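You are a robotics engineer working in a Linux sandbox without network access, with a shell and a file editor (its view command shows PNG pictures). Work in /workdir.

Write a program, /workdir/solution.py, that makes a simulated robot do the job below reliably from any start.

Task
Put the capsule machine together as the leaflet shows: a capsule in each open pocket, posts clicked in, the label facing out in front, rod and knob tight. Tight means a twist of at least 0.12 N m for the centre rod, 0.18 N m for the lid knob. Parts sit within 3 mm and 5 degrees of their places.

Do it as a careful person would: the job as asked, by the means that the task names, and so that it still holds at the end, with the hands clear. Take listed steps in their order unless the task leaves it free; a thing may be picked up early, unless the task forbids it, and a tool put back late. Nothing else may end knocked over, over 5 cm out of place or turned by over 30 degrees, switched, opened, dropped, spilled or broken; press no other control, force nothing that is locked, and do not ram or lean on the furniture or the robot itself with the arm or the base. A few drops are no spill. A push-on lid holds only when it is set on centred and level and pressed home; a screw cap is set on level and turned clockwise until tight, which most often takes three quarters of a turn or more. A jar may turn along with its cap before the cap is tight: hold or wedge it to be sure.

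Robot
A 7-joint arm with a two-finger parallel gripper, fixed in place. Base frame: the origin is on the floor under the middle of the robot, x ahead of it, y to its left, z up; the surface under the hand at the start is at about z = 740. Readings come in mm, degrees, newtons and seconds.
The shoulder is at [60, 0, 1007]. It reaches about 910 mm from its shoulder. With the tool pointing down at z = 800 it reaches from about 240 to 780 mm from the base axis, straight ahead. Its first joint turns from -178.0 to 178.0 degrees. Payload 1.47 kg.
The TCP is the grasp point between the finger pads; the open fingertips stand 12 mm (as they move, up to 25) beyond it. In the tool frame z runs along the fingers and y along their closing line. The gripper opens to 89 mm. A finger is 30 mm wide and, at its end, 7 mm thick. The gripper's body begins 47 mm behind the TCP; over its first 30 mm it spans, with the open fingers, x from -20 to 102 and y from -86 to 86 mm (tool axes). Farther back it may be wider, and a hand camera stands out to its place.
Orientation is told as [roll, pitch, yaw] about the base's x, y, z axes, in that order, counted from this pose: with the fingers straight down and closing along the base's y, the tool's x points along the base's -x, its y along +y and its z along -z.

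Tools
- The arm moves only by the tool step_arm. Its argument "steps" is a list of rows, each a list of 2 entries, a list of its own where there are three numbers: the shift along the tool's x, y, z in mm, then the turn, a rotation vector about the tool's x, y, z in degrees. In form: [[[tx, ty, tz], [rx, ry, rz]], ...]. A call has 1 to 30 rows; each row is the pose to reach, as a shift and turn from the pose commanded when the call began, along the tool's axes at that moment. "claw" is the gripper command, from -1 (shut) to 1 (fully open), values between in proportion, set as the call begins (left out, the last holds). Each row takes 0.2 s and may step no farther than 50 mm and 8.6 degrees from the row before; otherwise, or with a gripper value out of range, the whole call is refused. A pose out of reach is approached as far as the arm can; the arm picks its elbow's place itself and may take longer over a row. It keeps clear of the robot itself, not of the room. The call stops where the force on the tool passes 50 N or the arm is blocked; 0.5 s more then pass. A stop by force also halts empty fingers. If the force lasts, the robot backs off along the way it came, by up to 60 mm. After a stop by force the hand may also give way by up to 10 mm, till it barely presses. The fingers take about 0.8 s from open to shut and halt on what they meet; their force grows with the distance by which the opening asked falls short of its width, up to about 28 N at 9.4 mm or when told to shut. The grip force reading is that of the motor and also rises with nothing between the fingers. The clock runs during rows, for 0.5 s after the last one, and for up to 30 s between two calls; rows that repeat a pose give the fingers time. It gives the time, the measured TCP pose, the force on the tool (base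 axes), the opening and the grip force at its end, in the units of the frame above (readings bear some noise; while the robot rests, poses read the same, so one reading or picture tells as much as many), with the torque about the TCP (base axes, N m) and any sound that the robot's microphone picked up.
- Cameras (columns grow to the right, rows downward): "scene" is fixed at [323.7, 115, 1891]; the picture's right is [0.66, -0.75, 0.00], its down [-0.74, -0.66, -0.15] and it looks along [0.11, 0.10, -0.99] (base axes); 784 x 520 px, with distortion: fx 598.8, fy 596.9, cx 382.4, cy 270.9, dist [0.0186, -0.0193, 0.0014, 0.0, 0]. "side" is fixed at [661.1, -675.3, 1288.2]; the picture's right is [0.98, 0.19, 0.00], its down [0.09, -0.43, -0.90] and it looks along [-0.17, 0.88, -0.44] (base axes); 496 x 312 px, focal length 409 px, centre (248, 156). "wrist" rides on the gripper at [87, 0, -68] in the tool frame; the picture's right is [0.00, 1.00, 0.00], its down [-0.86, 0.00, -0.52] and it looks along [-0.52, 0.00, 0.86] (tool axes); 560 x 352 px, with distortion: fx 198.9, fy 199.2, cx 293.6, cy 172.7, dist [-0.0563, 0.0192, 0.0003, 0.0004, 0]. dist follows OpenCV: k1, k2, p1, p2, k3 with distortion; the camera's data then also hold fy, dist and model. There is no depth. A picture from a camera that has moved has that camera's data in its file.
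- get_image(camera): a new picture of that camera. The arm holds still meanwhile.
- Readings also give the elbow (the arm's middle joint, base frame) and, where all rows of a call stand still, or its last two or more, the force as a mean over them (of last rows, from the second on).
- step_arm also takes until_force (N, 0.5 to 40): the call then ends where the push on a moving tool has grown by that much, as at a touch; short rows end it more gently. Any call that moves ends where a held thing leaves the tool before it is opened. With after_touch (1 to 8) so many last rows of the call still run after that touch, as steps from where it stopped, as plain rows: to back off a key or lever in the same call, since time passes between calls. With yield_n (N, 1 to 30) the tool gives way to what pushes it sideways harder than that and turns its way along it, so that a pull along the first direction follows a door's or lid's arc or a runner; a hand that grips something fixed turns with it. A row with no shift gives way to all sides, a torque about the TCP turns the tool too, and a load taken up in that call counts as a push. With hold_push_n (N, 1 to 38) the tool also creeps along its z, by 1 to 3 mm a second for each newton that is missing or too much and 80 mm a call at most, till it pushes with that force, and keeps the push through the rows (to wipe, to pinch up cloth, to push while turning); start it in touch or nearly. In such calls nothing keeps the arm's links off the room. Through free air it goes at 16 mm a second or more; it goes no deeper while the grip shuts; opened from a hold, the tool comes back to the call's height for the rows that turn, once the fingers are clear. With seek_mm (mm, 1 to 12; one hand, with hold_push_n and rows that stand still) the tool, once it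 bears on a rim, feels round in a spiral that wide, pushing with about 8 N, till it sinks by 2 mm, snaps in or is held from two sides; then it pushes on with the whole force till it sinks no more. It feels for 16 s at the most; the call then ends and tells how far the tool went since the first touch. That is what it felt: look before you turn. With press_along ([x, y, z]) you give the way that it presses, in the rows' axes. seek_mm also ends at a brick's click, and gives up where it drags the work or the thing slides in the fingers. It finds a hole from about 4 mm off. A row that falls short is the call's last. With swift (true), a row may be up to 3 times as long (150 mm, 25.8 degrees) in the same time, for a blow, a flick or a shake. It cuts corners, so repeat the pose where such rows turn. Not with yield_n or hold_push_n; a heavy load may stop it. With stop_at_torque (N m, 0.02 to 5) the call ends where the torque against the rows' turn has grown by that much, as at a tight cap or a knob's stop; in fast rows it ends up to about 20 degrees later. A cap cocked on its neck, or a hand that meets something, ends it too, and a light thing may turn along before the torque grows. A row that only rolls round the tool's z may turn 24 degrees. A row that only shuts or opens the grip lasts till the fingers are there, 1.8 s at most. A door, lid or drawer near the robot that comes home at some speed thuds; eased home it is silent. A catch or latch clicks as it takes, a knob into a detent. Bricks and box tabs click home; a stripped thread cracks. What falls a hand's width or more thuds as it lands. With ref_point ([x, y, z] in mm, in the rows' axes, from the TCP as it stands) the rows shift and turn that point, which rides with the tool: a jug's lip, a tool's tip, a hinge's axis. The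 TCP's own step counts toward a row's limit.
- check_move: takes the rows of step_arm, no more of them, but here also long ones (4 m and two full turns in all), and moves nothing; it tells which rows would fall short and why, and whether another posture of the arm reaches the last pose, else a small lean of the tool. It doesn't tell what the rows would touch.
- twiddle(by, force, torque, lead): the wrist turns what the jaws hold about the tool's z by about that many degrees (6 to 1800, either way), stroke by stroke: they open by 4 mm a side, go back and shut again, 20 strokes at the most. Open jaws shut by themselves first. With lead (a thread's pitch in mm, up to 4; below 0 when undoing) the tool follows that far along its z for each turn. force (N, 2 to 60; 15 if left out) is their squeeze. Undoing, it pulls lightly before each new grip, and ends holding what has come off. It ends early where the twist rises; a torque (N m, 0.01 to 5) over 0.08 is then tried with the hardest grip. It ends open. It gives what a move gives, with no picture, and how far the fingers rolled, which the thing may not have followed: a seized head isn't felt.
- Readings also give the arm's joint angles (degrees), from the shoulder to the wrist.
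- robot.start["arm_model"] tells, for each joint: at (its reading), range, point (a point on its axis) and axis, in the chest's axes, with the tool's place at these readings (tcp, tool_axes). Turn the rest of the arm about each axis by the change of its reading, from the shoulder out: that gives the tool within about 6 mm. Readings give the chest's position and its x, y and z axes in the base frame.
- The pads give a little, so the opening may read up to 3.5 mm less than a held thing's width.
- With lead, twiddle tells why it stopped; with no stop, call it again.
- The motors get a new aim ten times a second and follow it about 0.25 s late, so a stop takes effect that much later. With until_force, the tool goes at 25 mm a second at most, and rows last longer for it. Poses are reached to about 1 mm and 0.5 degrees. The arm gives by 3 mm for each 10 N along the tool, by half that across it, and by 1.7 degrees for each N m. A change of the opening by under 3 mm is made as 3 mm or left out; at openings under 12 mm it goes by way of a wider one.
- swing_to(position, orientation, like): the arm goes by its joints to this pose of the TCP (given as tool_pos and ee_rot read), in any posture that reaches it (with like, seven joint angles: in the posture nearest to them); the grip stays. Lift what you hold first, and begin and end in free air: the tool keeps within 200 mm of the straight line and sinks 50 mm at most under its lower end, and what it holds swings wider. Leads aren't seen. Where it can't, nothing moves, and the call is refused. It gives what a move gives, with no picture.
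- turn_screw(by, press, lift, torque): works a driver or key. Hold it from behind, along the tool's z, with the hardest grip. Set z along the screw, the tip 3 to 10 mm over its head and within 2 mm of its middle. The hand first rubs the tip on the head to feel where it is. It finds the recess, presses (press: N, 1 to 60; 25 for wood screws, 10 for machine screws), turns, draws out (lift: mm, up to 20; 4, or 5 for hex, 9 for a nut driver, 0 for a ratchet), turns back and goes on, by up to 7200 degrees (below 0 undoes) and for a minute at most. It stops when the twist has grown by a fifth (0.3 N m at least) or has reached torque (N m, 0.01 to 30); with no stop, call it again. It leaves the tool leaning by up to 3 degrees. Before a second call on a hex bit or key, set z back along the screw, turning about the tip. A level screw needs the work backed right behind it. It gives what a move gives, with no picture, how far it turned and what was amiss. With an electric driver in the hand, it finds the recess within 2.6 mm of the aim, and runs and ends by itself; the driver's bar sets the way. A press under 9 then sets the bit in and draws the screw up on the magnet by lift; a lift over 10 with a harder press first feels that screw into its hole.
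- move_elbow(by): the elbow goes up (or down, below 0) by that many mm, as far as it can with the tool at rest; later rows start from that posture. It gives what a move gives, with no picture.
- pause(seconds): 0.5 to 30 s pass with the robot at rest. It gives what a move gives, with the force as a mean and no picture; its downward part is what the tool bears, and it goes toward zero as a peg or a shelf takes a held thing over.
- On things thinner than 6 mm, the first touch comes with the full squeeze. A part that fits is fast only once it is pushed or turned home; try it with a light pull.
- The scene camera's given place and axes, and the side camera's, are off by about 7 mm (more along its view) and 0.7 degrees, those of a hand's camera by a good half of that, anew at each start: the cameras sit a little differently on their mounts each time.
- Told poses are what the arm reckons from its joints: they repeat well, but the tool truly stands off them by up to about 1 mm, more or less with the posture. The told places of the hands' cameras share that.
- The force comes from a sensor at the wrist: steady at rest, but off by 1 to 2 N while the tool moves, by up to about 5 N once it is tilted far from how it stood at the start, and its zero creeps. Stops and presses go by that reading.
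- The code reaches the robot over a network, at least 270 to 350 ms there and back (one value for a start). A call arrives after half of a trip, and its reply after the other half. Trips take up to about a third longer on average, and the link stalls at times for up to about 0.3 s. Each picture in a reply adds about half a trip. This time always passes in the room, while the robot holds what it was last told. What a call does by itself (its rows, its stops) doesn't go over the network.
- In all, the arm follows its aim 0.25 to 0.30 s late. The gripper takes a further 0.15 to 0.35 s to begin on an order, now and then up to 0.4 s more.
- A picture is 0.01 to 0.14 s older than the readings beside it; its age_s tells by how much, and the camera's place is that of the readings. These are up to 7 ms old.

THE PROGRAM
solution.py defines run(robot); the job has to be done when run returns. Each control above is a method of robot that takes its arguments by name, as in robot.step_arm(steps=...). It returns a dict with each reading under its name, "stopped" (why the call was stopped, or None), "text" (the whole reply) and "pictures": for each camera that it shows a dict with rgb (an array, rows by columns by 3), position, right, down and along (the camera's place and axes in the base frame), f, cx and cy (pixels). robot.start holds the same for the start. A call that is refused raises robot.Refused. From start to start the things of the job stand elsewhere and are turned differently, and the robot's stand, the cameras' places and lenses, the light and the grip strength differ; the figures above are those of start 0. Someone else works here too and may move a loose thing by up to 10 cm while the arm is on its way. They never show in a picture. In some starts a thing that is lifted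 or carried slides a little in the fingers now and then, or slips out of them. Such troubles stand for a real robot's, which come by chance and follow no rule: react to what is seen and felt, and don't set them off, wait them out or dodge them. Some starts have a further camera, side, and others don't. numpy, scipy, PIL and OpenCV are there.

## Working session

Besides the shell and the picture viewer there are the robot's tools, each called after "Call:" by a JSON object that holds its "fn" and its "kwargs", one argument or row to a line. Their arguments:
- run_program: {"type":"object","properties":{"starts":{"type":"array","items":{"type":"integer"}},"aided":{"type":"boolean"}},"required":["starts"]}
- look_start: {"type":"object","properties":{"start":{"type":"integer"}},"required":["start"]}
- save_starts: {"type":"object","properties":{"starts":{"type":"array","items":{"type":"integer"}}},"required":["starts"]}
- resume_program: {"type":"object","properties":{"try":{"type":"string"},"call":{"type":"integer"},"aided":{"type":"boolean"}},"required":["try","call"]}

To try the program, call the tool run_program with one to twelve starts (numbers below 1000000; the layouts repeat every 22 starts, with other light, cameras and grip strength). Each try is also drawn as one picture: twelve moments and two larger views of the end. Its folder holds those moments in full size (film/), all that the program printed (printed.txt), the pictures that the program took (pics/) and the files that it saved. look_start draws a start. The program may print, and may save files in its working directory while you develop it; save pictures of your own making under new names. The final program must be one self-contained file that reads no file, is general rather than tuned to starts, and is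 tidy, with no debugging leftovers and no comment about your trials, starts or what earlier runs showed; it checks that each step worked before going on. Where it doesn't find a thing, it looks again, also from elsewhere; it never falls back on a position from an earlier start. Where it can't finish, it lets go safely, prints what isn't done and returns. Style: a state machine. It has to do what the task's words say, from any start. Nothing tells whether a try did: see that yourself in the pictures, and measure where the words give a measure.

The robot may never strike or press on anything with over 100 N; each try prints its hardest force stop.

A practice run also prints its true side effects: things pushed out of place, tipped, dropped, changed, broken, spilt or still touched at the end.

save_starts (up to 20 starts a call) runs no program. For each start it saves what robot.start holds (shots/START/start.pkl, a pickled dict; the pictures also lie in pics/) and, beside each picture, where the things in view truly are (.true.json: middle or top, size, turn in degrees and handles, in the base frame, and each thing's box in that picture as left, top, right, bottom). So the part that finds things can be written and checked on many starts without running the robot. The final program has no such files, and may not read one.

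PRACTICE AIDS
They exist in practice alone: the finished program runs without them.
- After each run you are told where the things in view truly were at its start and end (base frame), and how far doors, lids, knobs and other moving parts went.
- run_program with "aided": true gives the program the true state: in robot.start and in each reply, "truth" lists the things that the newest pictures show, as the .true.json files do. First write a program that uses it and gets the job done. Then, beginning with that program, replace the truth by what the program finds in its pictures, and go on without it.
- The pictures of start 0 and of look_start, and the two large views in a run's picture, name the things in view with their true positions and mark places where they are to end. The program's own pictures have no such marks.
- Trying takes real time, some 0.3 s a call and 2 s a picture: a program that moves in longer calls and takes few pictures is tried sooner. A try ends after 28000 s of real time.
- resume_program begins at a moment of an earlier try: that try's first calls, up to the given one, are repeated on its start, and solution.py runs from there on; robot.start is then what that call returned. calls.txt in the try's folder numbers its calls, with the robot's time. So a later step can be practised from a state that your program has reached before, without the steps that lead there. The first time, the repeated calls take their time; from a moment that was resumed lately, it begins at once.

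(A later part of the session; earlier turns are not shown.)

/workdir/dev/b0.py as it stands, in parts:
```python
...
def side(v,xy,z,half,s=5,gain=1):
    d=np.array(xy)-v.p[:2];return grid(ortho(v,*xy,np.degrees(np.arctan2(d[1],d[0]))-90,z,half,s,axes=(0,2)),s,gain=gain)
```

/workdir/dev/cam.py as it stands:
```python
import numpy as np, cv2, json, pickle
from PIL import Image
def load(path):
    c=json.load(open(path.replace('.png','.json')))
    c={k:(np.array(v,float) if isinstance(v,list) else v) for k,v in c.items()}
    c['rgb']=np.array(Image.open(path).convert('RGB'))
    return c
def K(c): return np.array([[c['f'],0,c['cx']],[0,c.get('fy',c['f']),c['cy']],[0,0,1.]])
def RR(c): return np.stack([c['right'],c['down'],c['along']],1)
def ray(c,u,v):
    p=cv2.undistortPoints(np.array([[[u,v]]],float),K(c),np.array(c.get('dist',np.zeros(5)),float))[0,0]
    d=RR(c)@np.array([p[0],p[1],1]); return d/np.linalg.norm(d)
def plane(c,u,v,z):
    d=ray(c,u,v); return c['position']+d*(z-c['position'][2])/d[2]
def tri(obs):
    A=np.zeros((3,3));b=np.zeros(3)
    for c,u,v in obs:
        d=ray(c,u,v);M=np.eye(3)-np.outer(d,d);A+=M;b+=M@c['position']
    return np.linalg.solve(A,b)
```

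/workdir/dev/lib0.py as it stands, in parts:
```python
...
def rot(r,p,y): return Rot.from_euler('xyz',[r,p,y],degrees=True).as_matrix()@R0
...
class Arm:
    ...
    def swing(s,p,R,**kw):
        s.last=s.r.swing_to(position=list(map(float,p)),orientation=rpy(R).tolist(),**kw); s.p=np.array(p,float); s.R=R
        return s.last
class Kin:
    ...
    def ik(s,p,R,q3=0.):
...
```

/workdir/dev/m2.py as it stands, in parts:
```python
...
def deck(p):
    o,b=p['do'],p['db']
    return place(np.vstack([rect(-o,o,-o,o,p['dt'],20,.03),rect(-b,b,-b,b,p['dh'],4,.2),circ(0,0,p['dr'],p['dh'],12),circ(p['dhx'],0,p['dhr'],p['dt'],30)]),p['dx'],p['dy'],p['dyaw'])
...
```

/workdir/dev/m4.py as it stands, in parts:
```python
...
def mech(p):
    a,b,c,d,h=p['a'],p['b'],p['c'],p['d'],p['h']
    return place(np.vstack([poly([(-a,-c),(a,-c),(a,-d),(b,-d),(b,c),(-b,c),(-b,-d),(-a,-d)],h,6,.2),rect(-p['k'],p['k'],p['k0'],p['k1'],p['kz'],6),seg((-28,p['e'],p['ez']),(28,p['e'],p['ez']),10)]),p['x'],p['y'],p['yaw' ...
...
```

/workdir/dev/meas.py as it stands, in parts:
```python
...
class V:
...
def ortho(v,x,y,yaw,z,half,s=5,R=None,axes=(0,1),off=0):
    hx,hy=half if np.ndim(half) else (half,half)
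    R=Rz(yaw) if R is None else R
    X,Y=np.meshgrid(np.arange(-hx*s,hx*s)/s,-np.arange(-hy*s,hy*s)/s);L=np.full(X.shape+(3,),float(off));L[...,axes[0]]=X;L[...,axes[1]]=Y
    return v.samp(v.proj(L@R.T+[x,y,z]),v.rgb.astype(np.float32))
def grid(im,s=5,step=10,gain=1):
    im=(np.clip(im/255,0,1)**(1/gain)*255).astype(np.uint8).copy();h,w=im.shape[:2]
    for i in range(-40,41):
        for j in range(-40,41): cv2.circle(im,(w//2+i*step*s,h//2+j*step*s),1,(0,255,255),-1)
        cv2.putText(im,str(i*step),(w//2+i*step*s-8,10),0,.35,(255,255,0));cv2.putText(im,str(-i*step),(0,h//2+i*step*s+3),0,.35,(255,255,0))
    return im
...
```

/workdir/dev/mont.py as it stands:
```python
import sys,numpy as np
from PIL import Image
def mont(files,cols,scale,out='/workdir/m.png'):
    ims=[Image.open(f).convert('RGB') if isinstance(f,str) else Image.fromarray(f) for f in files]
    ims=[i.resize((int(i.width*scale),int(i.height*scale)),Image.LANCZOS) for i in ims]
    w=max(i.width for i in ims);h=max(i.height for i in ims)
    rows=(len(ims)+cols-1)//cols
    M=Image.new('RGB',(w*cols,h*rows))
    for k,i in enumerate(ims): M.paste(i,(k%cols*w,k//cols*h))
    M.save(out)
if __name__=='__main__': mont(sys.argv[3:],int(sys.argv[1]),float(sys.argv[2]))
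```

View /workdir/m.png

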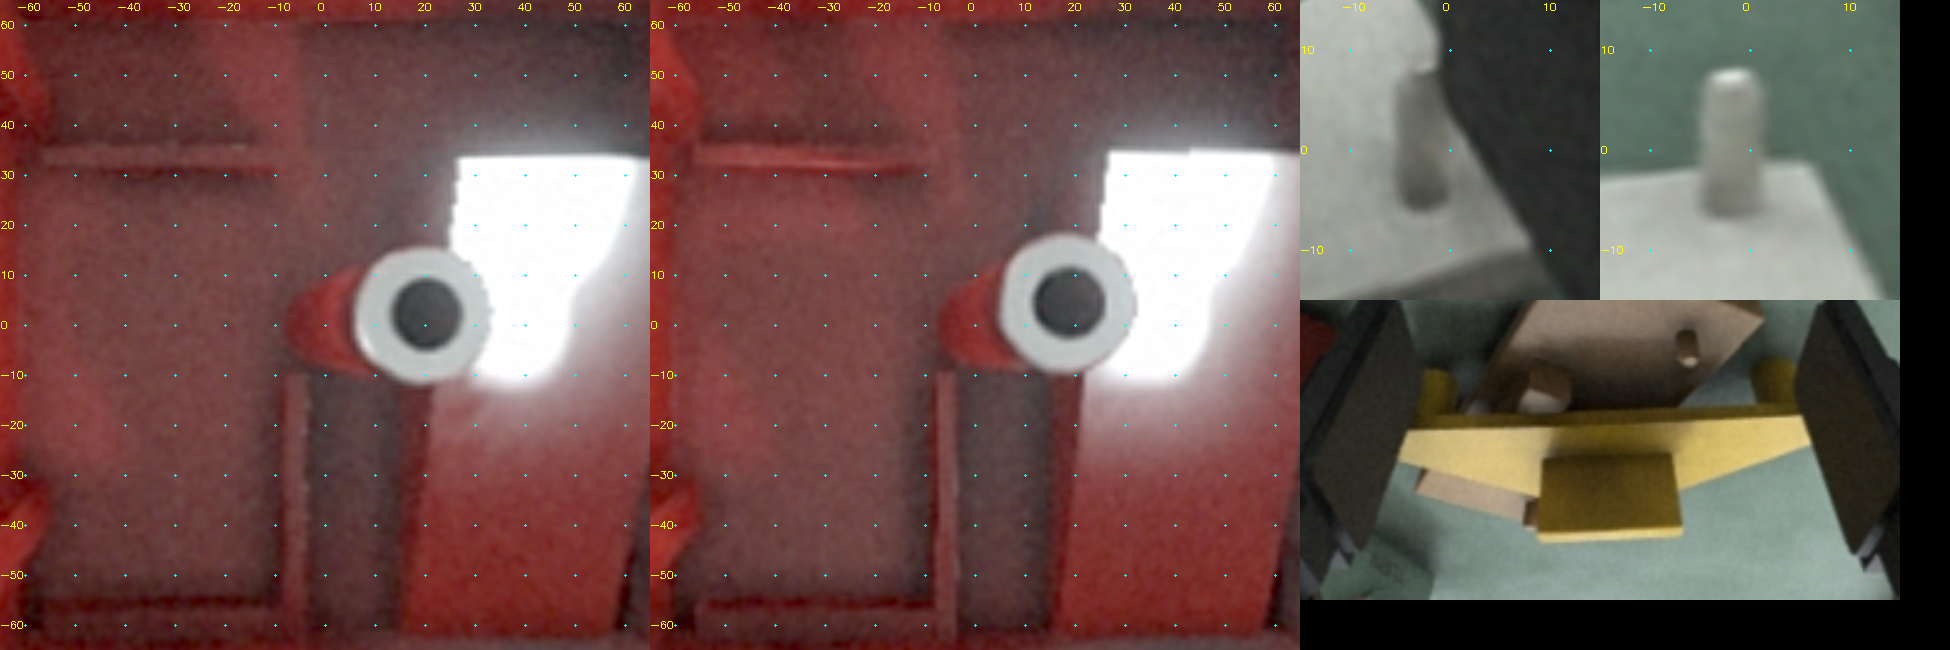

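```bash
cd /workdir/dev; head -11 ../runs/007_start0/printed.txt; cat > m7.py <<'E'
from meas import *
from mont import mont
F=sorted(glob.glob('../runs/007_start0/pics/*wrist.png'))
g=lambda f:(255*(load(f)['rgb']/255)**.5).astype(np.uint8)
S=[load(f) for f in sorted(glob.glob('../runs/007_start0/pics/*side.png'))[1:]]
o=[]
for c in S:
    c['dist']=np.zeros(5);c['fy']=c['f'];o.append(grid(ortho(V(c),640,70,190,800,(90,60),3,axes=(0,2)),3,gain=2))
mont([g(F[i])[160:,20:] for i in(1,3,4,5,6,7)]+o,3,1)
for f in F[1:3]:
    c=load(f);print(c['position'],c['right'],c['down'],c['along'])
E
python3 m7.py
```

```text
swing [0.6 0.5 0.2] [-0.12  0.08  0.1 ] [-0.2, 0.7, 0.2] 88.8 0.0 3.6
down [0.3 0.6 0.1] [0.  0.  0.1] [0.4, 0.7, 0.7] 88.8 0.0 5.0
pause [ 0.   0.6 -0.2] [0.  0.  0.1] [0.0, 0.6, 0.2] 88.8 0.2 6.9
(0.3, 0, 0) [-0.3  0.6 -0.2] [0.  0.  0.1] [-0.2, 0.3, 0.1] 88.8 0.1 7.9
(0.3, 0, 0) [ 0.1 -0.7  0. ] [0.  0.  0.1] [-0.1, 0.1, 0.3] 88.8 0.0 9.0
(-0.3, 0, 0) [ 0.2 -0.5 -0.1] [0.  0.  0.1] [-0.2, 0.1, 0.3] 88.8 0.1 10.1
(-1, 0, 0) [ 0.  -0.4 -0.2] [-0.02  0.1   0.1 ] [-0.2, 0.4, 0.2] 88.8 0.0 11.2
(0, 0.3, 0) [ 0.1 -0.8 -0.1] [0.  0.  0.1] [-0.1, 0.3, 0.4] 88.8 0.0 12.2
(0, -0.3, 0) [ 0.1 -0.4 -0.1] [-0.02  0.1   0.1 ] [-0.2, 0.3, 0.4] 88.8 0.1 13.4
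(0, -1, 0) [ 0.1  0.6 -0.1] [-0.02  0.1   0.1 ] [0.0, 0.4, -0.1] 88.8 0.1 14.4
1 [-0.1  0.1 -0.3] [0.  0.  0.1] [-0.4, -0.2, -0.1] 88.8 0.0 17.3
[725.   85.4 842.2] [ 0.18 -0.98 -0.  ] [-0.84 -0.15  0.52] [-0.51 -0.09 -0.86]
[725.3  84.9 842.3] [ 0.18 -0.98 -0.  ] [-0.84 -0.15  0.52] [-0.51 -0.09 -0.86]
```

View /workdir/m.png

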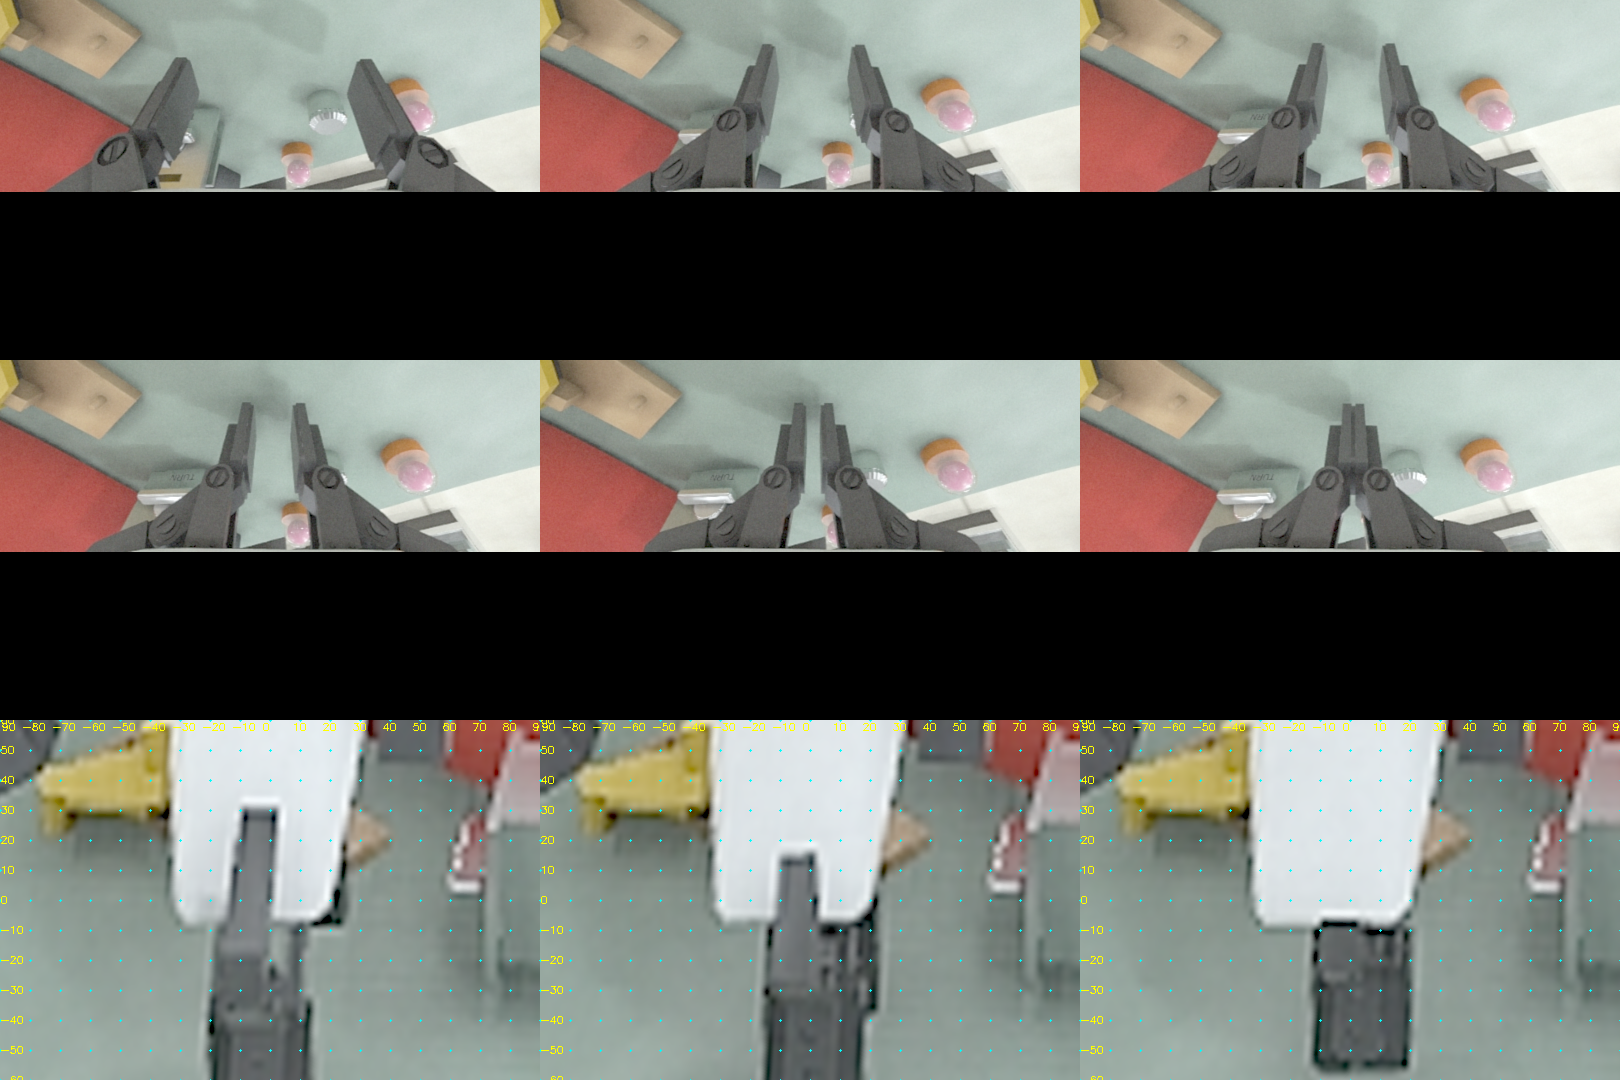

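```bash
cd /workdir
cat dev/lib0.py > solution.py; cat >> solution.py <<'E'
def run(robot):
    a=Arm(robot); K=Kin(robot.start)
    c=robot.start['pictures']['scene']; im=c['rgb'].astype(float)
    v,u=np.nonzero((im[...,1]>1.12*im[...,0])&(im[...,1]>im[...,2]*.95))
    d=c['along']+np.outer((u-c['cx'])/c['f'],c['right'])+np.outer((v-c['cy'])/c['f'],c['down'])
    P=c['position']+d*((740-c['position'][2])/d[:,2])[:,None]
    az=np.mean(np.percentile(np.degrees(np.arctan2(P[:,1],P[:,0]-60)),[3,97]))
    for da in(-36,0,36):
        y=az+da;R=rot(0,40,y+180);cam=np.array([60+450*np.cos(np.radians(y)),450*np.sin(np.radians(y)),1170])
        p=cam-R@np.array([87,0,-68.]);q=K.ik(p,R)
        a.swing(p,R,like=q.tolist());robot.get_image(camera='wrist')
E
```

```text
(no output)
```

Call:
{"fn": "run_program", "kwargs": {
  "starts": [22,23,24,25,26,27,28,29,30,31,32],
  "aided": true
}}

```text
start 22: the program ran to its end; ended at 9 s after 6 calls; force stops 0; side effects: none; picture: runs/008_start22/film.png
truly, at the start (base frame, mm): machine body middle [489.0, 265.0, 790.0], turned -46.0 degrees; coin drawer middle [418.0, 113.0, 777.0], turned -134.0 degrees; coin mechanism middle [554.0, 130.0, 769.0], turned 107.0 degrees; deck plate middle [431.0, 445.0, 754.0], turned 127.0 degrees; capsule wheel middle [272.0, 309.0, 755.0], turned 154.0 degrees; brush plate middle [670.0, 223.0, 761.0], turned 80.0 degrees; toy capsule middle [510.0, 22.0, 756.0], turned -26.0 degrees; toy capsule middle [765.0, -35.0, 756.0], turned -6.0 degrees; toy capsule middle [615.0, -36.0, 756.0], turned -30.0 degrees; plain pane middle [273.0, 640.0, 797.0], turned 40.0 degrees; plain pane middle [297.0, 611.0, 797.0], turned 40.0 degrees; plain pane middle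 [322.0, 581.0, 797.0], turned 40.0 degrees; front pane middle [346.0, 552.0, 797.0], turned 40.0 degrees; machine lid middle [862.0, 98.0, 753.0], turned -176.0 degrees; corner post middle [184.0, 559.0, 806.0], turned -50.0 degrees; corner post middle [219.0, 517.0, 806.0], turned -50.0 degrees
truly, at the end (base frame, mm): machine body middle [489.0, 265.0, 790.0], turned -46.0 degrees; coin drawer middle [418.0, 113.0, 777.0], turned -134.0 degrees; coin mechanism middle [554.0, 130.0, 769.0], turned 107.0 degrees; deck plate middle [431.0, 445.0, 754.0], turned 127.0 degrees; capsule wheel middle [272.0, 309.0, 755.0], turned 154.0 degrees; brush plate middle [670.0, 223.0, 761.0], turned 80.0 degrees; toy capsule middle [510.0, 22.0, 756.0], turned -26.0 degrees; toy capsule middle [765.0, -35.0, 756.0], turned -6.0 degrees; toy capsule middle [615.0, -36.0, 756.0], turned -30.0 degrees; plain pane middle [273.0, 640.0, 797.0], turned 40.0 degrees; plain pane middle [297.0, 611.0, 797.0], turned 40.0 degrees; plain pane middle [322.0, 581.0, 797.0], turned 40.0 degrees; front pane middle [346.0, 552.0, 797.0], turned 40.0 degrees; machine lid middle [862.0, 98.0, 753.0], turned -176.0 degrees; corner post middle [184.0, 559.0, 806.0], turned -50.0 degrees; corner post middle [219.0, 517.0, 806.0], turned -50.0 degrees

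start 23: the program ran to its end; ended at 8 s after 6 calls; force stops 0; side effects: none; picture: runs/008_start23/film.png
truly, at the start (base frame, mm): machine body middle [513.0, 302.0, 790.0], turned -139.0 degrees; coin drawer middle [407.0, 143.0, 777.0], turned -94.0 degrees; coin mechanism middle [599.0, 40.0, 769.0], turned -41.0 degrees; deck plate middle [398.0, 473.0, 754.0], turned -67.0 degrees; capsule wheel middle [303.0, 275.0, 755.0], turned -43.0 degrees; brush plate middle [666.0, 180.0, 763.0], turned -113.0 degrees; toy capsule middle [568.0, -30.0, 756.0], turned -46.0 degrees; toy capsule middle [693.0, -64.0, 756.0], turned 109.0 degrees; toy capsule middle [644.0, -22.0, 756.0], turned -75.0 degrees; plain pane middle [221.0, 649.0, 797.0], turned 51.0 degrees; plain pane middle [250.0, 625.0, 797.0], turned 51.0 degrees; plain pane middle [279.0, 601.0, 797.0], turned 51.0 degrees; front pane middle [309.0, 577.0, 797.0], turned 51.0 degrees; machine lid middle [839.0, 103.0, 753.0], turned 145.0 degrees; corner post middle [148.0, 553.0, 806.0], turned -39.0 degrees; corner post middle [191.0, 518.0, 806.0], turned -39.0 degrees
truly, at the end (base frame, mm): machine body middle [513.0, 302.0, 790.0], turned -139.0 degrees; coin drawer middle [407.0, 143.0, 777.0], turned -94.0 degrees; coin mechanism middle [599.0, 40.0, 769.0], turned -41.0 degrees; deck plate middle [398.0, 473.0, 754.0], turned -67.0 degrees; capsule wheel middle [303.0, 275.0, 755.0], turned -43.0 degrees; brush plate middle [666.0, 180.0, 763.0], turned -113.0 degrees; toy capsule middle [568.0, -30.0, 756.0], turned -46.0 degrees; toy capsule middle [693.0, -64.0, 756.0], turned 109.0 degrees; toy capsule middle [644.0, -22.0, 756.0], turned -75.0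 degrees; plain pane middle [221.0, 649.0, 797.0], turned 51.0 degrees; plain pane middle [250.0, 625.0, 797.0], turned 51.0 degrees; plain pane middle [279.0, 601.0, 797.0], turned 51.0 degrees; front pane middle [309.0, 577.0, 797.0], turned 51.0 degrees; machine lid middle [839.0, 103.0, 753.0], turned 145.0 degrees; corner post middle [148.0, 553.0, 806.0], turned -39.0 degrees; corner post middle [191.0, 518.0, 806.0], turned -39.0 degrees

start 24: the program ran to its end; ended at 9 s after 6 calls; force stops 0; side effects: none; picture: runs/008_start24/film.png
truly, at the start (base frame, mm): machine body middle [577.0, 207.0, 790.0], turned 20.0 degrees; coin drawer middle [444.0, 101.0, 777.0], turned 22.0 degrees; coin mechanism middle [710.0, -182.0, 769.0], turned -154.0 degrees; deck plate middle [500.0, 404.0, 754.0], turned -39.0 degrees; capsule wheel middle [329.0, 242.0, 755.0], turned -46.0 degrees; brush plate middle [732.0, 277.0, 755.0], turned 60.0 degrees; toy capsule middle [678.0, -13.0, 756.0], turned -53.0 degrees; toy capsule middle [797.0, -121.0, 756.0], turned 58.0 degrees; toy capsule middle [626.0, -70.0, 756.0], turned -41.0 degrees; plain pane middle [251.0, 528.0, 797.0], turned 58.0 degrees; plain pane middle [283.0, 508.0, 797.0], turned 58.0 degrees; plain pane middle [316.0, 488.0, 797.0], turned 58.0 degrees; front pane middle [348.0, 468.0, 797.0], turned 58.0 degrees; machine lid middle [829.0, 31.0, 753.0], turned 136.0 degrees; corner post middle [191.0, 423.0, 806.0], turned -32.0 degrees; corner post middle [238.0, 394.0, 806.0], turned -32.0 degrees
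truly, at the end (base frame, mm): machine body middle [577.0, 207.0, 790.0], turned 20.0 degrees; coin drawer middle [444.0, 101.0, 777.0], turned 22.0 degrees; coin mechanism middle [710.0, -182.0, 769.0], turned -154.0 degrees; deck plate middle [500.0, 404.0, 754.0], turned -39.0 degrees; capsule wheel middle [329.0, 242.0, 755.0], turned -46.0 degrees; brush plate middle [732.0, 277.0, 755.0], turned 60.0 degrees; toy capsule middle [678.0, -13.0, 756.0], turned -53.0 degrees; toy capsule middle [797.0, -121.0, 756.0], turned 58.0 degrees; toy capsule middle [626.0, -70.0, 756.0], turned -41.0 degrees; plain pane middle [251.0, 528.0, 797.0], turned 58.0 degrees; plain pane middle [283.0, 508.0, 797.0], turned 58.0 degrees; plain pane middle [316.0, 488.0, 797.0], turned 58.0 degrees; front pane middle [348.0, 468.0, 797.0], turned 58.0 degrees; machine lid middle [829.0, 31.0, 753.0], turned 136.0 degrees; corner post middle [191.0, 423.0, 806.0], turned -32.0 degrees; corner post middle [238.0, 394.0, 806.0], turned -32.0 degrees

start 25: the program ran to its end; ended at 9 s after 6 calls; force stops 0; side effects: none; picture: runs/008_start25/film.png
truly, at the start (base frame, mm): machine body middle [493.0, 281.0, 790.0], turned -45.0 degrees; coin drawer middle [597.0, 131.0, 777.0], turned -124.0 degrees; coin mechanism middle [444.0, 112.0, 769.0], turned 21.0 degrees; deck plate middle [332.0, 402.0, 754.0], turned -31.0 degrees; capsule wheel middle [350.0, 192.0, 755.0], turned 53.0 degrees; brush plate middle [712.0, 301.0, 758.0], turned -163.0 degrees; toy capsule middle [602.0, -66.0, 756.0], turned -71.0 degrees; toy capsule middle [784.0, -12.0, 756.0], turned 16.0 degrees; toy capsule middle [690.0, -18.0, 756.0], turned 37.0 degrees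; plain pane middle [239.0, 626.0, 797.0], turned 43.0 degrees; plain pane middle [264.0, 598.0, 797.0], turned 43.0 degrees; plain pane middle [290.0, 570.0, 797.0], turned 43.0 degrees; front pane middle [316.0, 543.0, 797.0], turned 43.0 degrees; machine lid middle [831.0, 169.0, 753.0], turned -128.0 degrees; corner post middle [154.0, 541.0, 806.0], turned -47.0 degrees; corner post middle [191.0, 501.0, 806.0], turned -47.0 degrees
truly, at the end (base frame, mm): machine body middle [493.0, 281.0, 790.0], turned -45.0 degrees; coin drawer middle [597.0, 131.0, 777.0], turned -124.0 degrees; coin mechanism middle [444.0, 112.0, 769.0], turned 21.0 degrees; deck plate middle [332.0, 402.0, 754.0], turned -31.0 degrees; capsule wheel middle [350.0, 192.0, 755.0], turned 53.0 degrees; brush plate middle [712.0, 301.0, 758.0], turned -163.0 degrees; toy capsule middle [602.0, -66.0, 756.0], turned -71.0 degrees; toy capsule middle [784.0, -12.0, 756.0], turned 16.0 degrees; toy capsule middle [690.0, -18.0, 756.0], turned 37.0 degrees; plain pane middle [239.0, 626.0, 797.0], turned 43.0 degrees; plain pane middle [264.0, 598.0, 797.0], turned 43.0 degrees; plain pane middle [290.0, 570.0, 797.0], turned 43.0 degrees; front pane middle [316.0, 543.0, 797.0], turned 43.0 degrees; machine lid middle [831.0, 169.0, 753.0], turned -128.0 degrees; corner post middle [154.0, 541.0, 806.0], turned -47.0 degrees; corner post middle [191.0, 501.0, 806.0], turned -47.0 degrees

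start 26: the program ran to its end; ended at 10 s after 6 calls; force stops 0; side effects: none; picture: runs/008_start26/film.png
truly, at the start (base frame, mm): machine body middle [396.0, -98.0, 790.0], turned -172.0 degrees; coin drawer middle [356.0, -253.0, 777.0], turned 145.0 degrees; coin mechanism middle [412.0, -350.0, 769.0], turned -109.0 degrees; deck plate middle [586.0, 28.0, 754.0], turned -89.0 degrees; capsule wheel middle [412.0, 96.0, 755.0], turned -93.0 degrees; brush plate middle [576.0, -264.0, 758.0], turned -69.0 degrees; toy capsule middle [343.0, -398.0, 756.0], turned -112.0 degrees; toy capsule middle [431.0, -498.0, 756.0], turned -104.0 degrees; toy capsule middle [500.0, -431.0, 756.0], turned -152.0 degrees; plain pane middle [555.0, 327.0, 797.0], turned 2.0 degrees; plain pane middle [556.0, 289.0, 797.0], turned 2.0 degrees; plain pane middle [558.0, 251.0, 797.0], turned 2.0 degrees; front pane middle [559.0, 213.0, 797.0], turned 2.0 degrees; machine lid middle [690.0, -483.0, 753.0], turned -45.0 degrees; corner post middle [435.0, 319.0, 806.0], turned -88.0 degrees; corner post middle [437.0, 264.0, 806.0], turned -88.0 degrees
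truly, at the end (base frame, mm): machine body middle [396.0, -98.0, 790.0], turned -172.0 degrees; coin drawer middle [356.0, -253.0, 777.0], turned 145.0 degrees; coin mechanism middle [412.0, -350.0, 769.0], turned -109.0 degrees; deck plate middle [586.0, 28.0, 754.0], turned -89.0 degrees; capsule wheel middle [412.0, 96.0, 755.0], turned -93.0 degrees; brush plate middle [576.0, -264.0, 758.0], turned -69.0 degrees; toy capsule middle [343.0, -398.0, 756.0], turned -112.0 degrees; toy capsule middle [431.0, -498.0, 756.0], turned -104.0 degrees; toy capsule middle [500.0, -431.0, 756.0], turned -152.0 degrees; plain pane middle [555.0, 327.0, 797.0], turned 2.0 degrees; plain pane middle [556.0, 289.0, 797.0], turned 2.0 degrees; plain pane middle [558.0, 251.0, 797.0], turned 2.0 degrees; front pane middle [559.0, 213.0, 797.0], turned 2.0 degrees; machine lid middle [690.0, -483.0, 753.0], turned -45.0 degrees; corner post middle [435.0, 319.0, 806.0], turned -88.0 degrees; corner post middle [437.0, 264.0, 806.0], turned -88.0 degrees

start 27: the program ran to its end; ended at 9 s after 6 calls; force stops 0; side effects: none; picture: runs/008_start27/film.png
truly, at the start (base frame, mm): machine body middle [491.0, -182.0, 790.0], turned -5.0 degrees; coin drawer middle [357.0, -321.0, 777.0], turned -103.0 degrees; coin mechanism middle [357.0, -601.0, 769.0], turned 159.0 degrees; deck plate middle [419.0, 14.0, 754.0], turned 120.0 degrees; capsule wheel middle [318.0, -153.0, 755.0], turned 6.0 degrees; brush plate middle [477.0, -343.0, 760.0], turned -118.0 degrees; toy capsule middle [324.0, -471.0, 756.0], turned -71.0 degrees; toy capsule middle [295.0, -406.0, 756.0], turned -75.0 degrees; toy capsule middle [393.0, -459.0, 756.0],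 turned -100.0 degrees; plain pane middle [563.0, 286.0, 797.0], turned 7.0 degrees; plain pane middle [567.0, 249.0, 797.0], turned 7.0 degrees; plain pane middle [572.0, 211.0, 797.0], turned 7.0 degrees; front pane middle [577.0, 173.0, 797.0], turned 7.0 degrees; machine lid middle [547.0, -518.0, 753.0], turned -17.0 degrees; corner post middle [444.0, 267.0, 806.0], turned -83.0 degrees; corner post middle [451.0, 213.0, 806.0], turned -83.0 degrees
truly, at the end (base frame, mm): machine body middle [491.0, -182.0, 790.0], turned -5.0 degrees; coin drawer middle [357.0, -321.0, 777.0], turned -103.0 degrees; coin mechanism middle [357.0, -601.0, 769.0], turned 159.0 degrees; deck plate middle [419.0, 14.0, 754.0], turned 120.0 degrees; capsule wheel middle [318.0, -153.0, 755.0], turned 6.0 degrees; brush plate middle [477.0, -343.0, 760.0], turned -118.0 degrees; toy capsule middle [324.0, -471.0, 756.0], turned -71.0 degrees; toy capsule middle [295.0, -406.0, 756.0], turned -75.0 degrees; toy capsule middle [393.0, -459.0, 756.0], turned -100.0 degrees; plain pane middle [563.0, 286.0, 797.0], turned 7.0 degrees; plain pane middle [567.0, 249.0, 797.0], turned 7.0 degrees; plain pane middle [572.0, 211.0, 797.0], turned 7.0 degrees; front pane middle [577.0, 173.0, 797.0], turned 7.0 degrees; machine lid middle [547.0, -518.0, 753.0], turned -17.0 degrees; corner post middle [444.0, 267.0, 806.0], turned -83.0 degrees; corner post middle [451.0, 213.0, 806.0], turned -83.0 degrees

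start 28: the program ran to its end; ended at 9 s after 6 calls; force stops 0; side effects: none; picture: runs/008_start28/film.png
truly, at the start (base frame, mm): machine body middle [461.0, -263.0, 790.0], turned -80.0 degrees; coin drawer middle [611.0, -354.0, 777.0], turned 172.0 degrees; coin mechanism middle [311.0, -193.0, 769.0], turned 45.0 degrees; deck plate middle [568.0, -50.0, 754.0], turned -98.0 degrees; capsule wheel middle [390.0, -76.0, 755.0], turned -93.0 degrees; brush plate middle [497.0, -506.0, 761.0], turned -141.0 degrees; toy capsule middle [387.0, -636.0, 756.0], turned -99.0 degrees; toy capsule middle [301.0, -666.0, 756.0], turned -86.0 degrees; toy capsule middle [317.0, -574.0, 756.0], turned -80.0 degrees; plain pane middle [527.0, 176.0, 797.0], turned -2.0 degrees; plain pane middle [526.0, 138.0, 797.0], turned -2.0 degrees; plain pane middle [524.0, 100.0, 797.0], turned -2.0 degrees; front pane middle [523.0, 62.0, 797.0], turned -2.0 degrees; machine lid middle [532.0, -702.0, 753.0], turned -83.0 degrees; corner post middle [407.0, 176.0, 806.0], turned -92.0 degrees; corner post middle [405.0, 121.0, 806.0], turned -92.0 degrees
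truly, at the end (base frame, mm): machine body middle [461.0, -263.0, 790.0], turned -80.0 degrees; coin drawer middle [611.0, -354.0, 777.0], turned 172.0 degrees; coin mechanism middle [311.0, -193.0, 769.0], turned 45.0 degrees; deck plate middle [568.0, -50.0, 754.0], turned -98.0 degrees; capsule wheel middle [390.0, -76.0, 755.0], turned -93.0 degrees; brush plate middle [497.0, -506.0, 761.0], turned -141.0 degrees; toy capsule middle [387.0, -636.0, 756.0], turned -99.0 degrees; toy capsule middle [301.0, -666.0, 756.0], turned -86.0 degrees; toy capsule middle [317.0, -574.0, 756.0], turned -80.0 degrees; plain pane middle [527.0, 176.0, 797.0], turned -2.0 degrees; plain pane middle [526.0, 138.0, 797.0], turned -2.0 degrees; plain pane middle [524.0, 100.0, 797.0], turned -2.0 degrees; front pane middle [523.0, 62.0, 797.0], turned -2.0 degrees; machine lid middle [532.0, -702.0, 753.0], turned -83.0 degrees; corner post middle [407.0, 176.0, 806.0], turned -92.0 degrees; corner post middle [405.0, 121.0, 806.0], turned -92.0 degrees

start 29: the program ran to its end; ended at 9 s after 6 calls; force stops 0; side effects: none; picture: runs/008_start29/film.png
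truly, at the start (base frame, mm): machine body middle [513.0, -267.0, 790.0], turned -91.0 degrees; coin drawer middle [342.0, -314.0, 777.0], turned 48.0 degrees; coin mechanism middle [437.0, -485.0, 769.0], turned 176.0 degrees; deck plate middle [592.0, -86.0, 754.0], turned 174.0 degrees; capsule wheel middle [349.0, -89.0, 755.0], turned 177.0 degrees; brush plate middle [695.0, -232.0, 755.0], turned -168.0 degrees; toy capsule middle [312.0, -537.0, 756.0], turned -60.0 degrees; toy capsule middle [409.0, -623.0, 756.0], turned -33.0 degrees; toy capsule middle [386.0, -546.0, 756.0], turned -102.0 degrees; plain pane middle [613.0, 190.0, 797.0], turned 12.0 degrees; plain pane middle [621.0, 153.0, 797.0], turned 12.0 degrees; plain pane middle [629.0, 116.0, 797.0], turned 12.0 degrees; front pane middle [636.0, 79.0, 797.0], turned 12.0 degrees; machine lid middle [593.0, -612.0, 753.0], turned 18.0 degrees; corner post middle [497.0, 162.0, 806.0], turned -78.0 degrees; corner post middle [508.0, 108.0, 806.0], turned -78.0 degrees
truly, at the end (base frame, mm): machine body middle [513.0, -267.0, 790.0], turned -91.0 degrees; coin drawer middle [342.0, -314.0, 777.0], turned 48.0 degrees; coin mechanism middle [437.0, -485.0, 769.0], turned 176.0 degrees; deck plate middle [592.0, -86.0, 754.0], turned 174.0 degrees; capsule wheel middle [349.0, -89.0, 755.0], turned 177.0 degrees; brush plate middle [695.0, -232.0, 755.0], turned -168.0 degrees; toy capsule middle [312.0, -537.0, 756.0], turned -60.0 degrees; toy capsule middle [409.0, -623.0, 756.0], turned -33.0 degrees; toy capsule middle [386.0, -546.0, 756.0], turned -102.0 degrees; plain pane middle [613.0, 190.0, 797.0], turned 12.0 degrees; plain pane middle [621.0, 153.0, 797.0], turned 12.0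 degrees; plain pane middle [629.0, 116.0, 797.0], turned 12.0 degrees; front pane middle [636.0, 79.0, 797.0], turned 12.0 degrees; machine lid middle [593.0, -612.0, 753.0], turned 18.0 degrees; corner post middle [497.0, 162.0, 806.0], turned -78.0 degrees; corner post middle [508.0, 108.0, 806.0], turned -78.0 degrees

start 30: the program ran to its end; ended at 10 s after 6 calls; force stops 0; side effects: none; picture: runs/008_start30/film.png
truly, at the start (base frame, mm): machine body middle [552.0, 287.0, 790.0], turned -132.0 degrees; coin drawer middle [452.0, 170.0, 777.0], turned 117.0 degrees; coin mechanism middle [570.0, 98.0, 769.0], turned -57.0 degrees; deck plate middle [431.0, 462.0, 754.0], turned -145.0 degrees; capsule wheel middle [310.0, 319.0, 755.0], turned 122.0 degrees; brush plate middle [373.0, 106.0, 755.0], turned 52.0 degrees; toy capsule middle [546.0, 29.0, 756.0], turned -25.0 degrees; toy capsule middle [647.0, -94.0, 756.0], turned -47.0 degrees; toy capsule middle [666.0, -26.0, 756.0], turned -67.0 degrees; plain pane middle [256.0, 619.0, 797.0], turned 31.0 degrees; plain pane middle [276.0, 586.0, 797.0], turned 31.0 degrees; plain pane middle [295.0, 554.0, 797.0], turned 31.0 degrees; front pane middle [315.0, 521.0, 797.0], turned 31.0 degrees; machine lid middle [864.0, 63.0, 753.0], turned 93.0 degrees; corner post middle [155.0, 554.0, 806.0], turned -59.0 degrees; corner post middle [184.0, 507.0, 806.0], turned -59.0 degrees
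truly, at the end (base frame, mm): machine body middle [552.0, 287.0, 790.0], turned -132.0 degrees; coin drawer middle [452.0, 170.0, 777.0], turned 117.0 degrees; coin mechanism middle [570.0, 98.0, 769.0], turned -57.0 degrees; deck plate middle [431.0, 462.0, 754.0], turned -145.0 degrees; capsule wheel middle [310.0, 319.0, 755.0], turned 122.0 degrees; brush plate middle [373.0, 106.0, 755.0], turned 52.0 degrees; toy capsule middle [546.0, 29.0, 756.0], turned -25.0 degrees; toy capsule middle [647.0, -94.0, 756.0], turned -47.0 degrees; toy capsule middle [666.0, -26.0, 756.0], turned -67.0 degrees; plain pane middle [256.0, 619.0, 797.0], turned 31.0 degrees; plain pane middle [276.0, 586.0, 797.0], turned 31.0 degrees; plain pane middle [295.0, 554.0, 797.0], turned 31.0 degrees; front pane middle [315.0, 521.0, 797.0], turned 31.0 degrees; machine lid middle [864.0, 63.0, 753.0], turned 93.0 degrees; corner post middle [155.0, 554.0, 806.0], turned -59.0 degrees; corner post middle [184.0, 507.0, 806.0], turned -59.0 degrees

start 31: the program ran to its end; ended at 9 s after 6 calls; force stops 0; side effects: none; picture: runs/008_start31/film.png
truly, at the start (base frame, mm): machine body middle [530.0, -111.0, 790.0], turned -85.0 degrees; coin drawer middle [373.0, -209.0, 777.0], turned -118.0 degrees; coin mechanism middle [419.0, -321.0, 769.0], turned 124.0 degrees; deck plate middle [645.0, 90.0, 754.0], turned 90.0 degrees; capsule wheel middle [378.0, 69.0, 755.0], turned 5.0 degrees; brush plate middle [642.0, -360.0, 755.0], turned -44.0 degrees; toy capsule middle [341.0, -378.0, 756.0], turned 85.0 degrees; toy capsule middle [500.0, -347.0, 756.0], turned -98.0 degrees; toy capsule middle [398.0, -396.0, 756.0], turned -86.0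 degrees; plain pane middle [592.0, 327.0, 797.0], turned -9.0 degrees; plain pane middle [586.0, 290.0, 797.0], turned -9.0 degrees; plain pane middle [580.0, 252.0, 797.0], turned -9.0 degrees; front pane middle [574.0, 215.0, 797.0], turned -9.0 degrees; machine lid middle [570.0, -573.0, 753.0], turned 35.0 degrees; corner post middle [473.0, 343.0, 806.0], turned -99.0 degrees; corner post middle [464.0, 289.0, 806.0], turned -99.0 degrees
truly, at the end (base frame, mm): machine body middle [530.0, -111.0, 790.0], turned -85.0 degrees; coin drawer middle [373.0, -209.0, 777.0], turned -118.0 degrees; coin mechanism middle [419.0, -321.0, 769.0], turned 124.0 degrees; deck plate middle [645.0, 90.0, 754.0], turned 90.0 degrees; capsule wheel middle [378.0, 69.0, 755.0], turned 5.0 degrees; brush plate middle [642.0, -360.0, 755.0], turned -44.0 degrees; toy capsule middle [341.0, -378.0, 756.0], turned 85.0 degrees; toy capsule middle [500.0, -347.0, 756.0], turned -98.0 degrees; toy capsule middle [398.0, -396.0, 756.0], turned -86.0 degrees; plain pane middle [592.0, 327.0, 797.0], turned -9.0 degrees; plain pane middle [586.0, 290.0, 797.0], turned -9.0 degrees; plain pane middle [580.0, 252.0, 797.0], turned -9.0 degrees; front pane middle [574.0, 215.0, 797.0], turned -9.0 degrees; machine lid middle [570.0, -573.0, 753.0], turned 35.0 degrees; corner post middle [473.0, 343.0, 806.0], turned -99.0 degrees; corner post middle [464.0, 289.0, 806.0], turned -99.0 degrees

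start 32: the program ran to its end; ended at 10 s after 6 calls; force stops 0; side effects: none; picture: runs/008_start32/film.png
truly, at the start (base frame, mm): machine body middle [486.0, -201.0, 790.0], turned -93.0 degrees; coin drawer middle [352.0, -352.0, 777.0], turned 96.0 degrees; coin mechanism middle [309.0, -163.0, 769.0], turned 176.0 degrees; deck plate middle [585.0, -19.0, 754.0], turned -81.0 degrees; capsule wheel middle [394.0, -19.0, 755.0], turned -160.0 degrees; brush plate middle [478.0, -346.0, 762.0], turned -116.0 degrees; toy capsule middle [335.0, -514.0, 756.0], turned 129.0 degrees; toy capsule middle [439.0, -614.0, 756.0], turned -60.0 degrees; toy capsule middle [454.0, -529.0, 756.0], turned 6.0 degrees; plain pane middle [617.0, 212.0, 797.0], turned -6.0 degrees; plain pane middle [613.0, 174.0, 797.0], turned -6.0 degrees; plain pane middle [609.0, 136.0, 797.0], turned -6.0 degrees; front pane middle [605.0, 98.0, 797.0], turned -6.0 degrees; machine lid middle [654.0, -553.0, 753.0], turned 9.0 degrees; corner post middle [497.0, 220.0, 806.0], turned -96.0 degrees; corner post middle [491.0, 166.0, 806.0], turned -96.0 degrees
truly, at the end (base frame, mm): machine body middle [486.0, -201.0, 790.0], turned -93.0 degrees; coin drawer middle [352.0, -352.0, 777.0], turned 96.0 degrees; coin mechanism middle [309.0, -163.0, 769.0], turned 176.0 degrees; deck plate middle [585.0, -19.0, 754.0], turned -81.0 degrees; capsule wheel middle [394.0, -19.0, 755.0], turned -160.0 degrees; brush plate middle [478.0, -346.0, 762.0], turned -116.0 degrees; toy capsule middle [335.0, -514.0, 756.0], turned 129.0 degrees; toy capsule middle [439.0, -614.0, 756.0], turned -60.0 degrees; toy capsule middle [454.0, -529.0, 756.0],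 turned 6.0 degrees; plain pane middle [617.0, 212.0, 797.0], turned -6.0 degrees; plain pane middle [613.0, 174.0, 797.0], turned -6.0 degrees; plain pane middle [609.0, 136.0, 797.0], turned -6.0 degrees; front pane middle [605.0, 98.0, 797.0], turned -6.0 degrees; machine lid middle [654.0, -553.0, 753.0], turned 9.0 degrees; corner post middle [497.0, 220.0, 806.0], turned -96.0 degrees; corner post middle [491.0, 166.0, 806.0], turned -96.0 degrees
```

```bash
cd /workdir; python3 dev/mont.py 3 1 runs/*_start2[3578]/pics/00[1-9]*wrist.png
```

```text
(no output)
```

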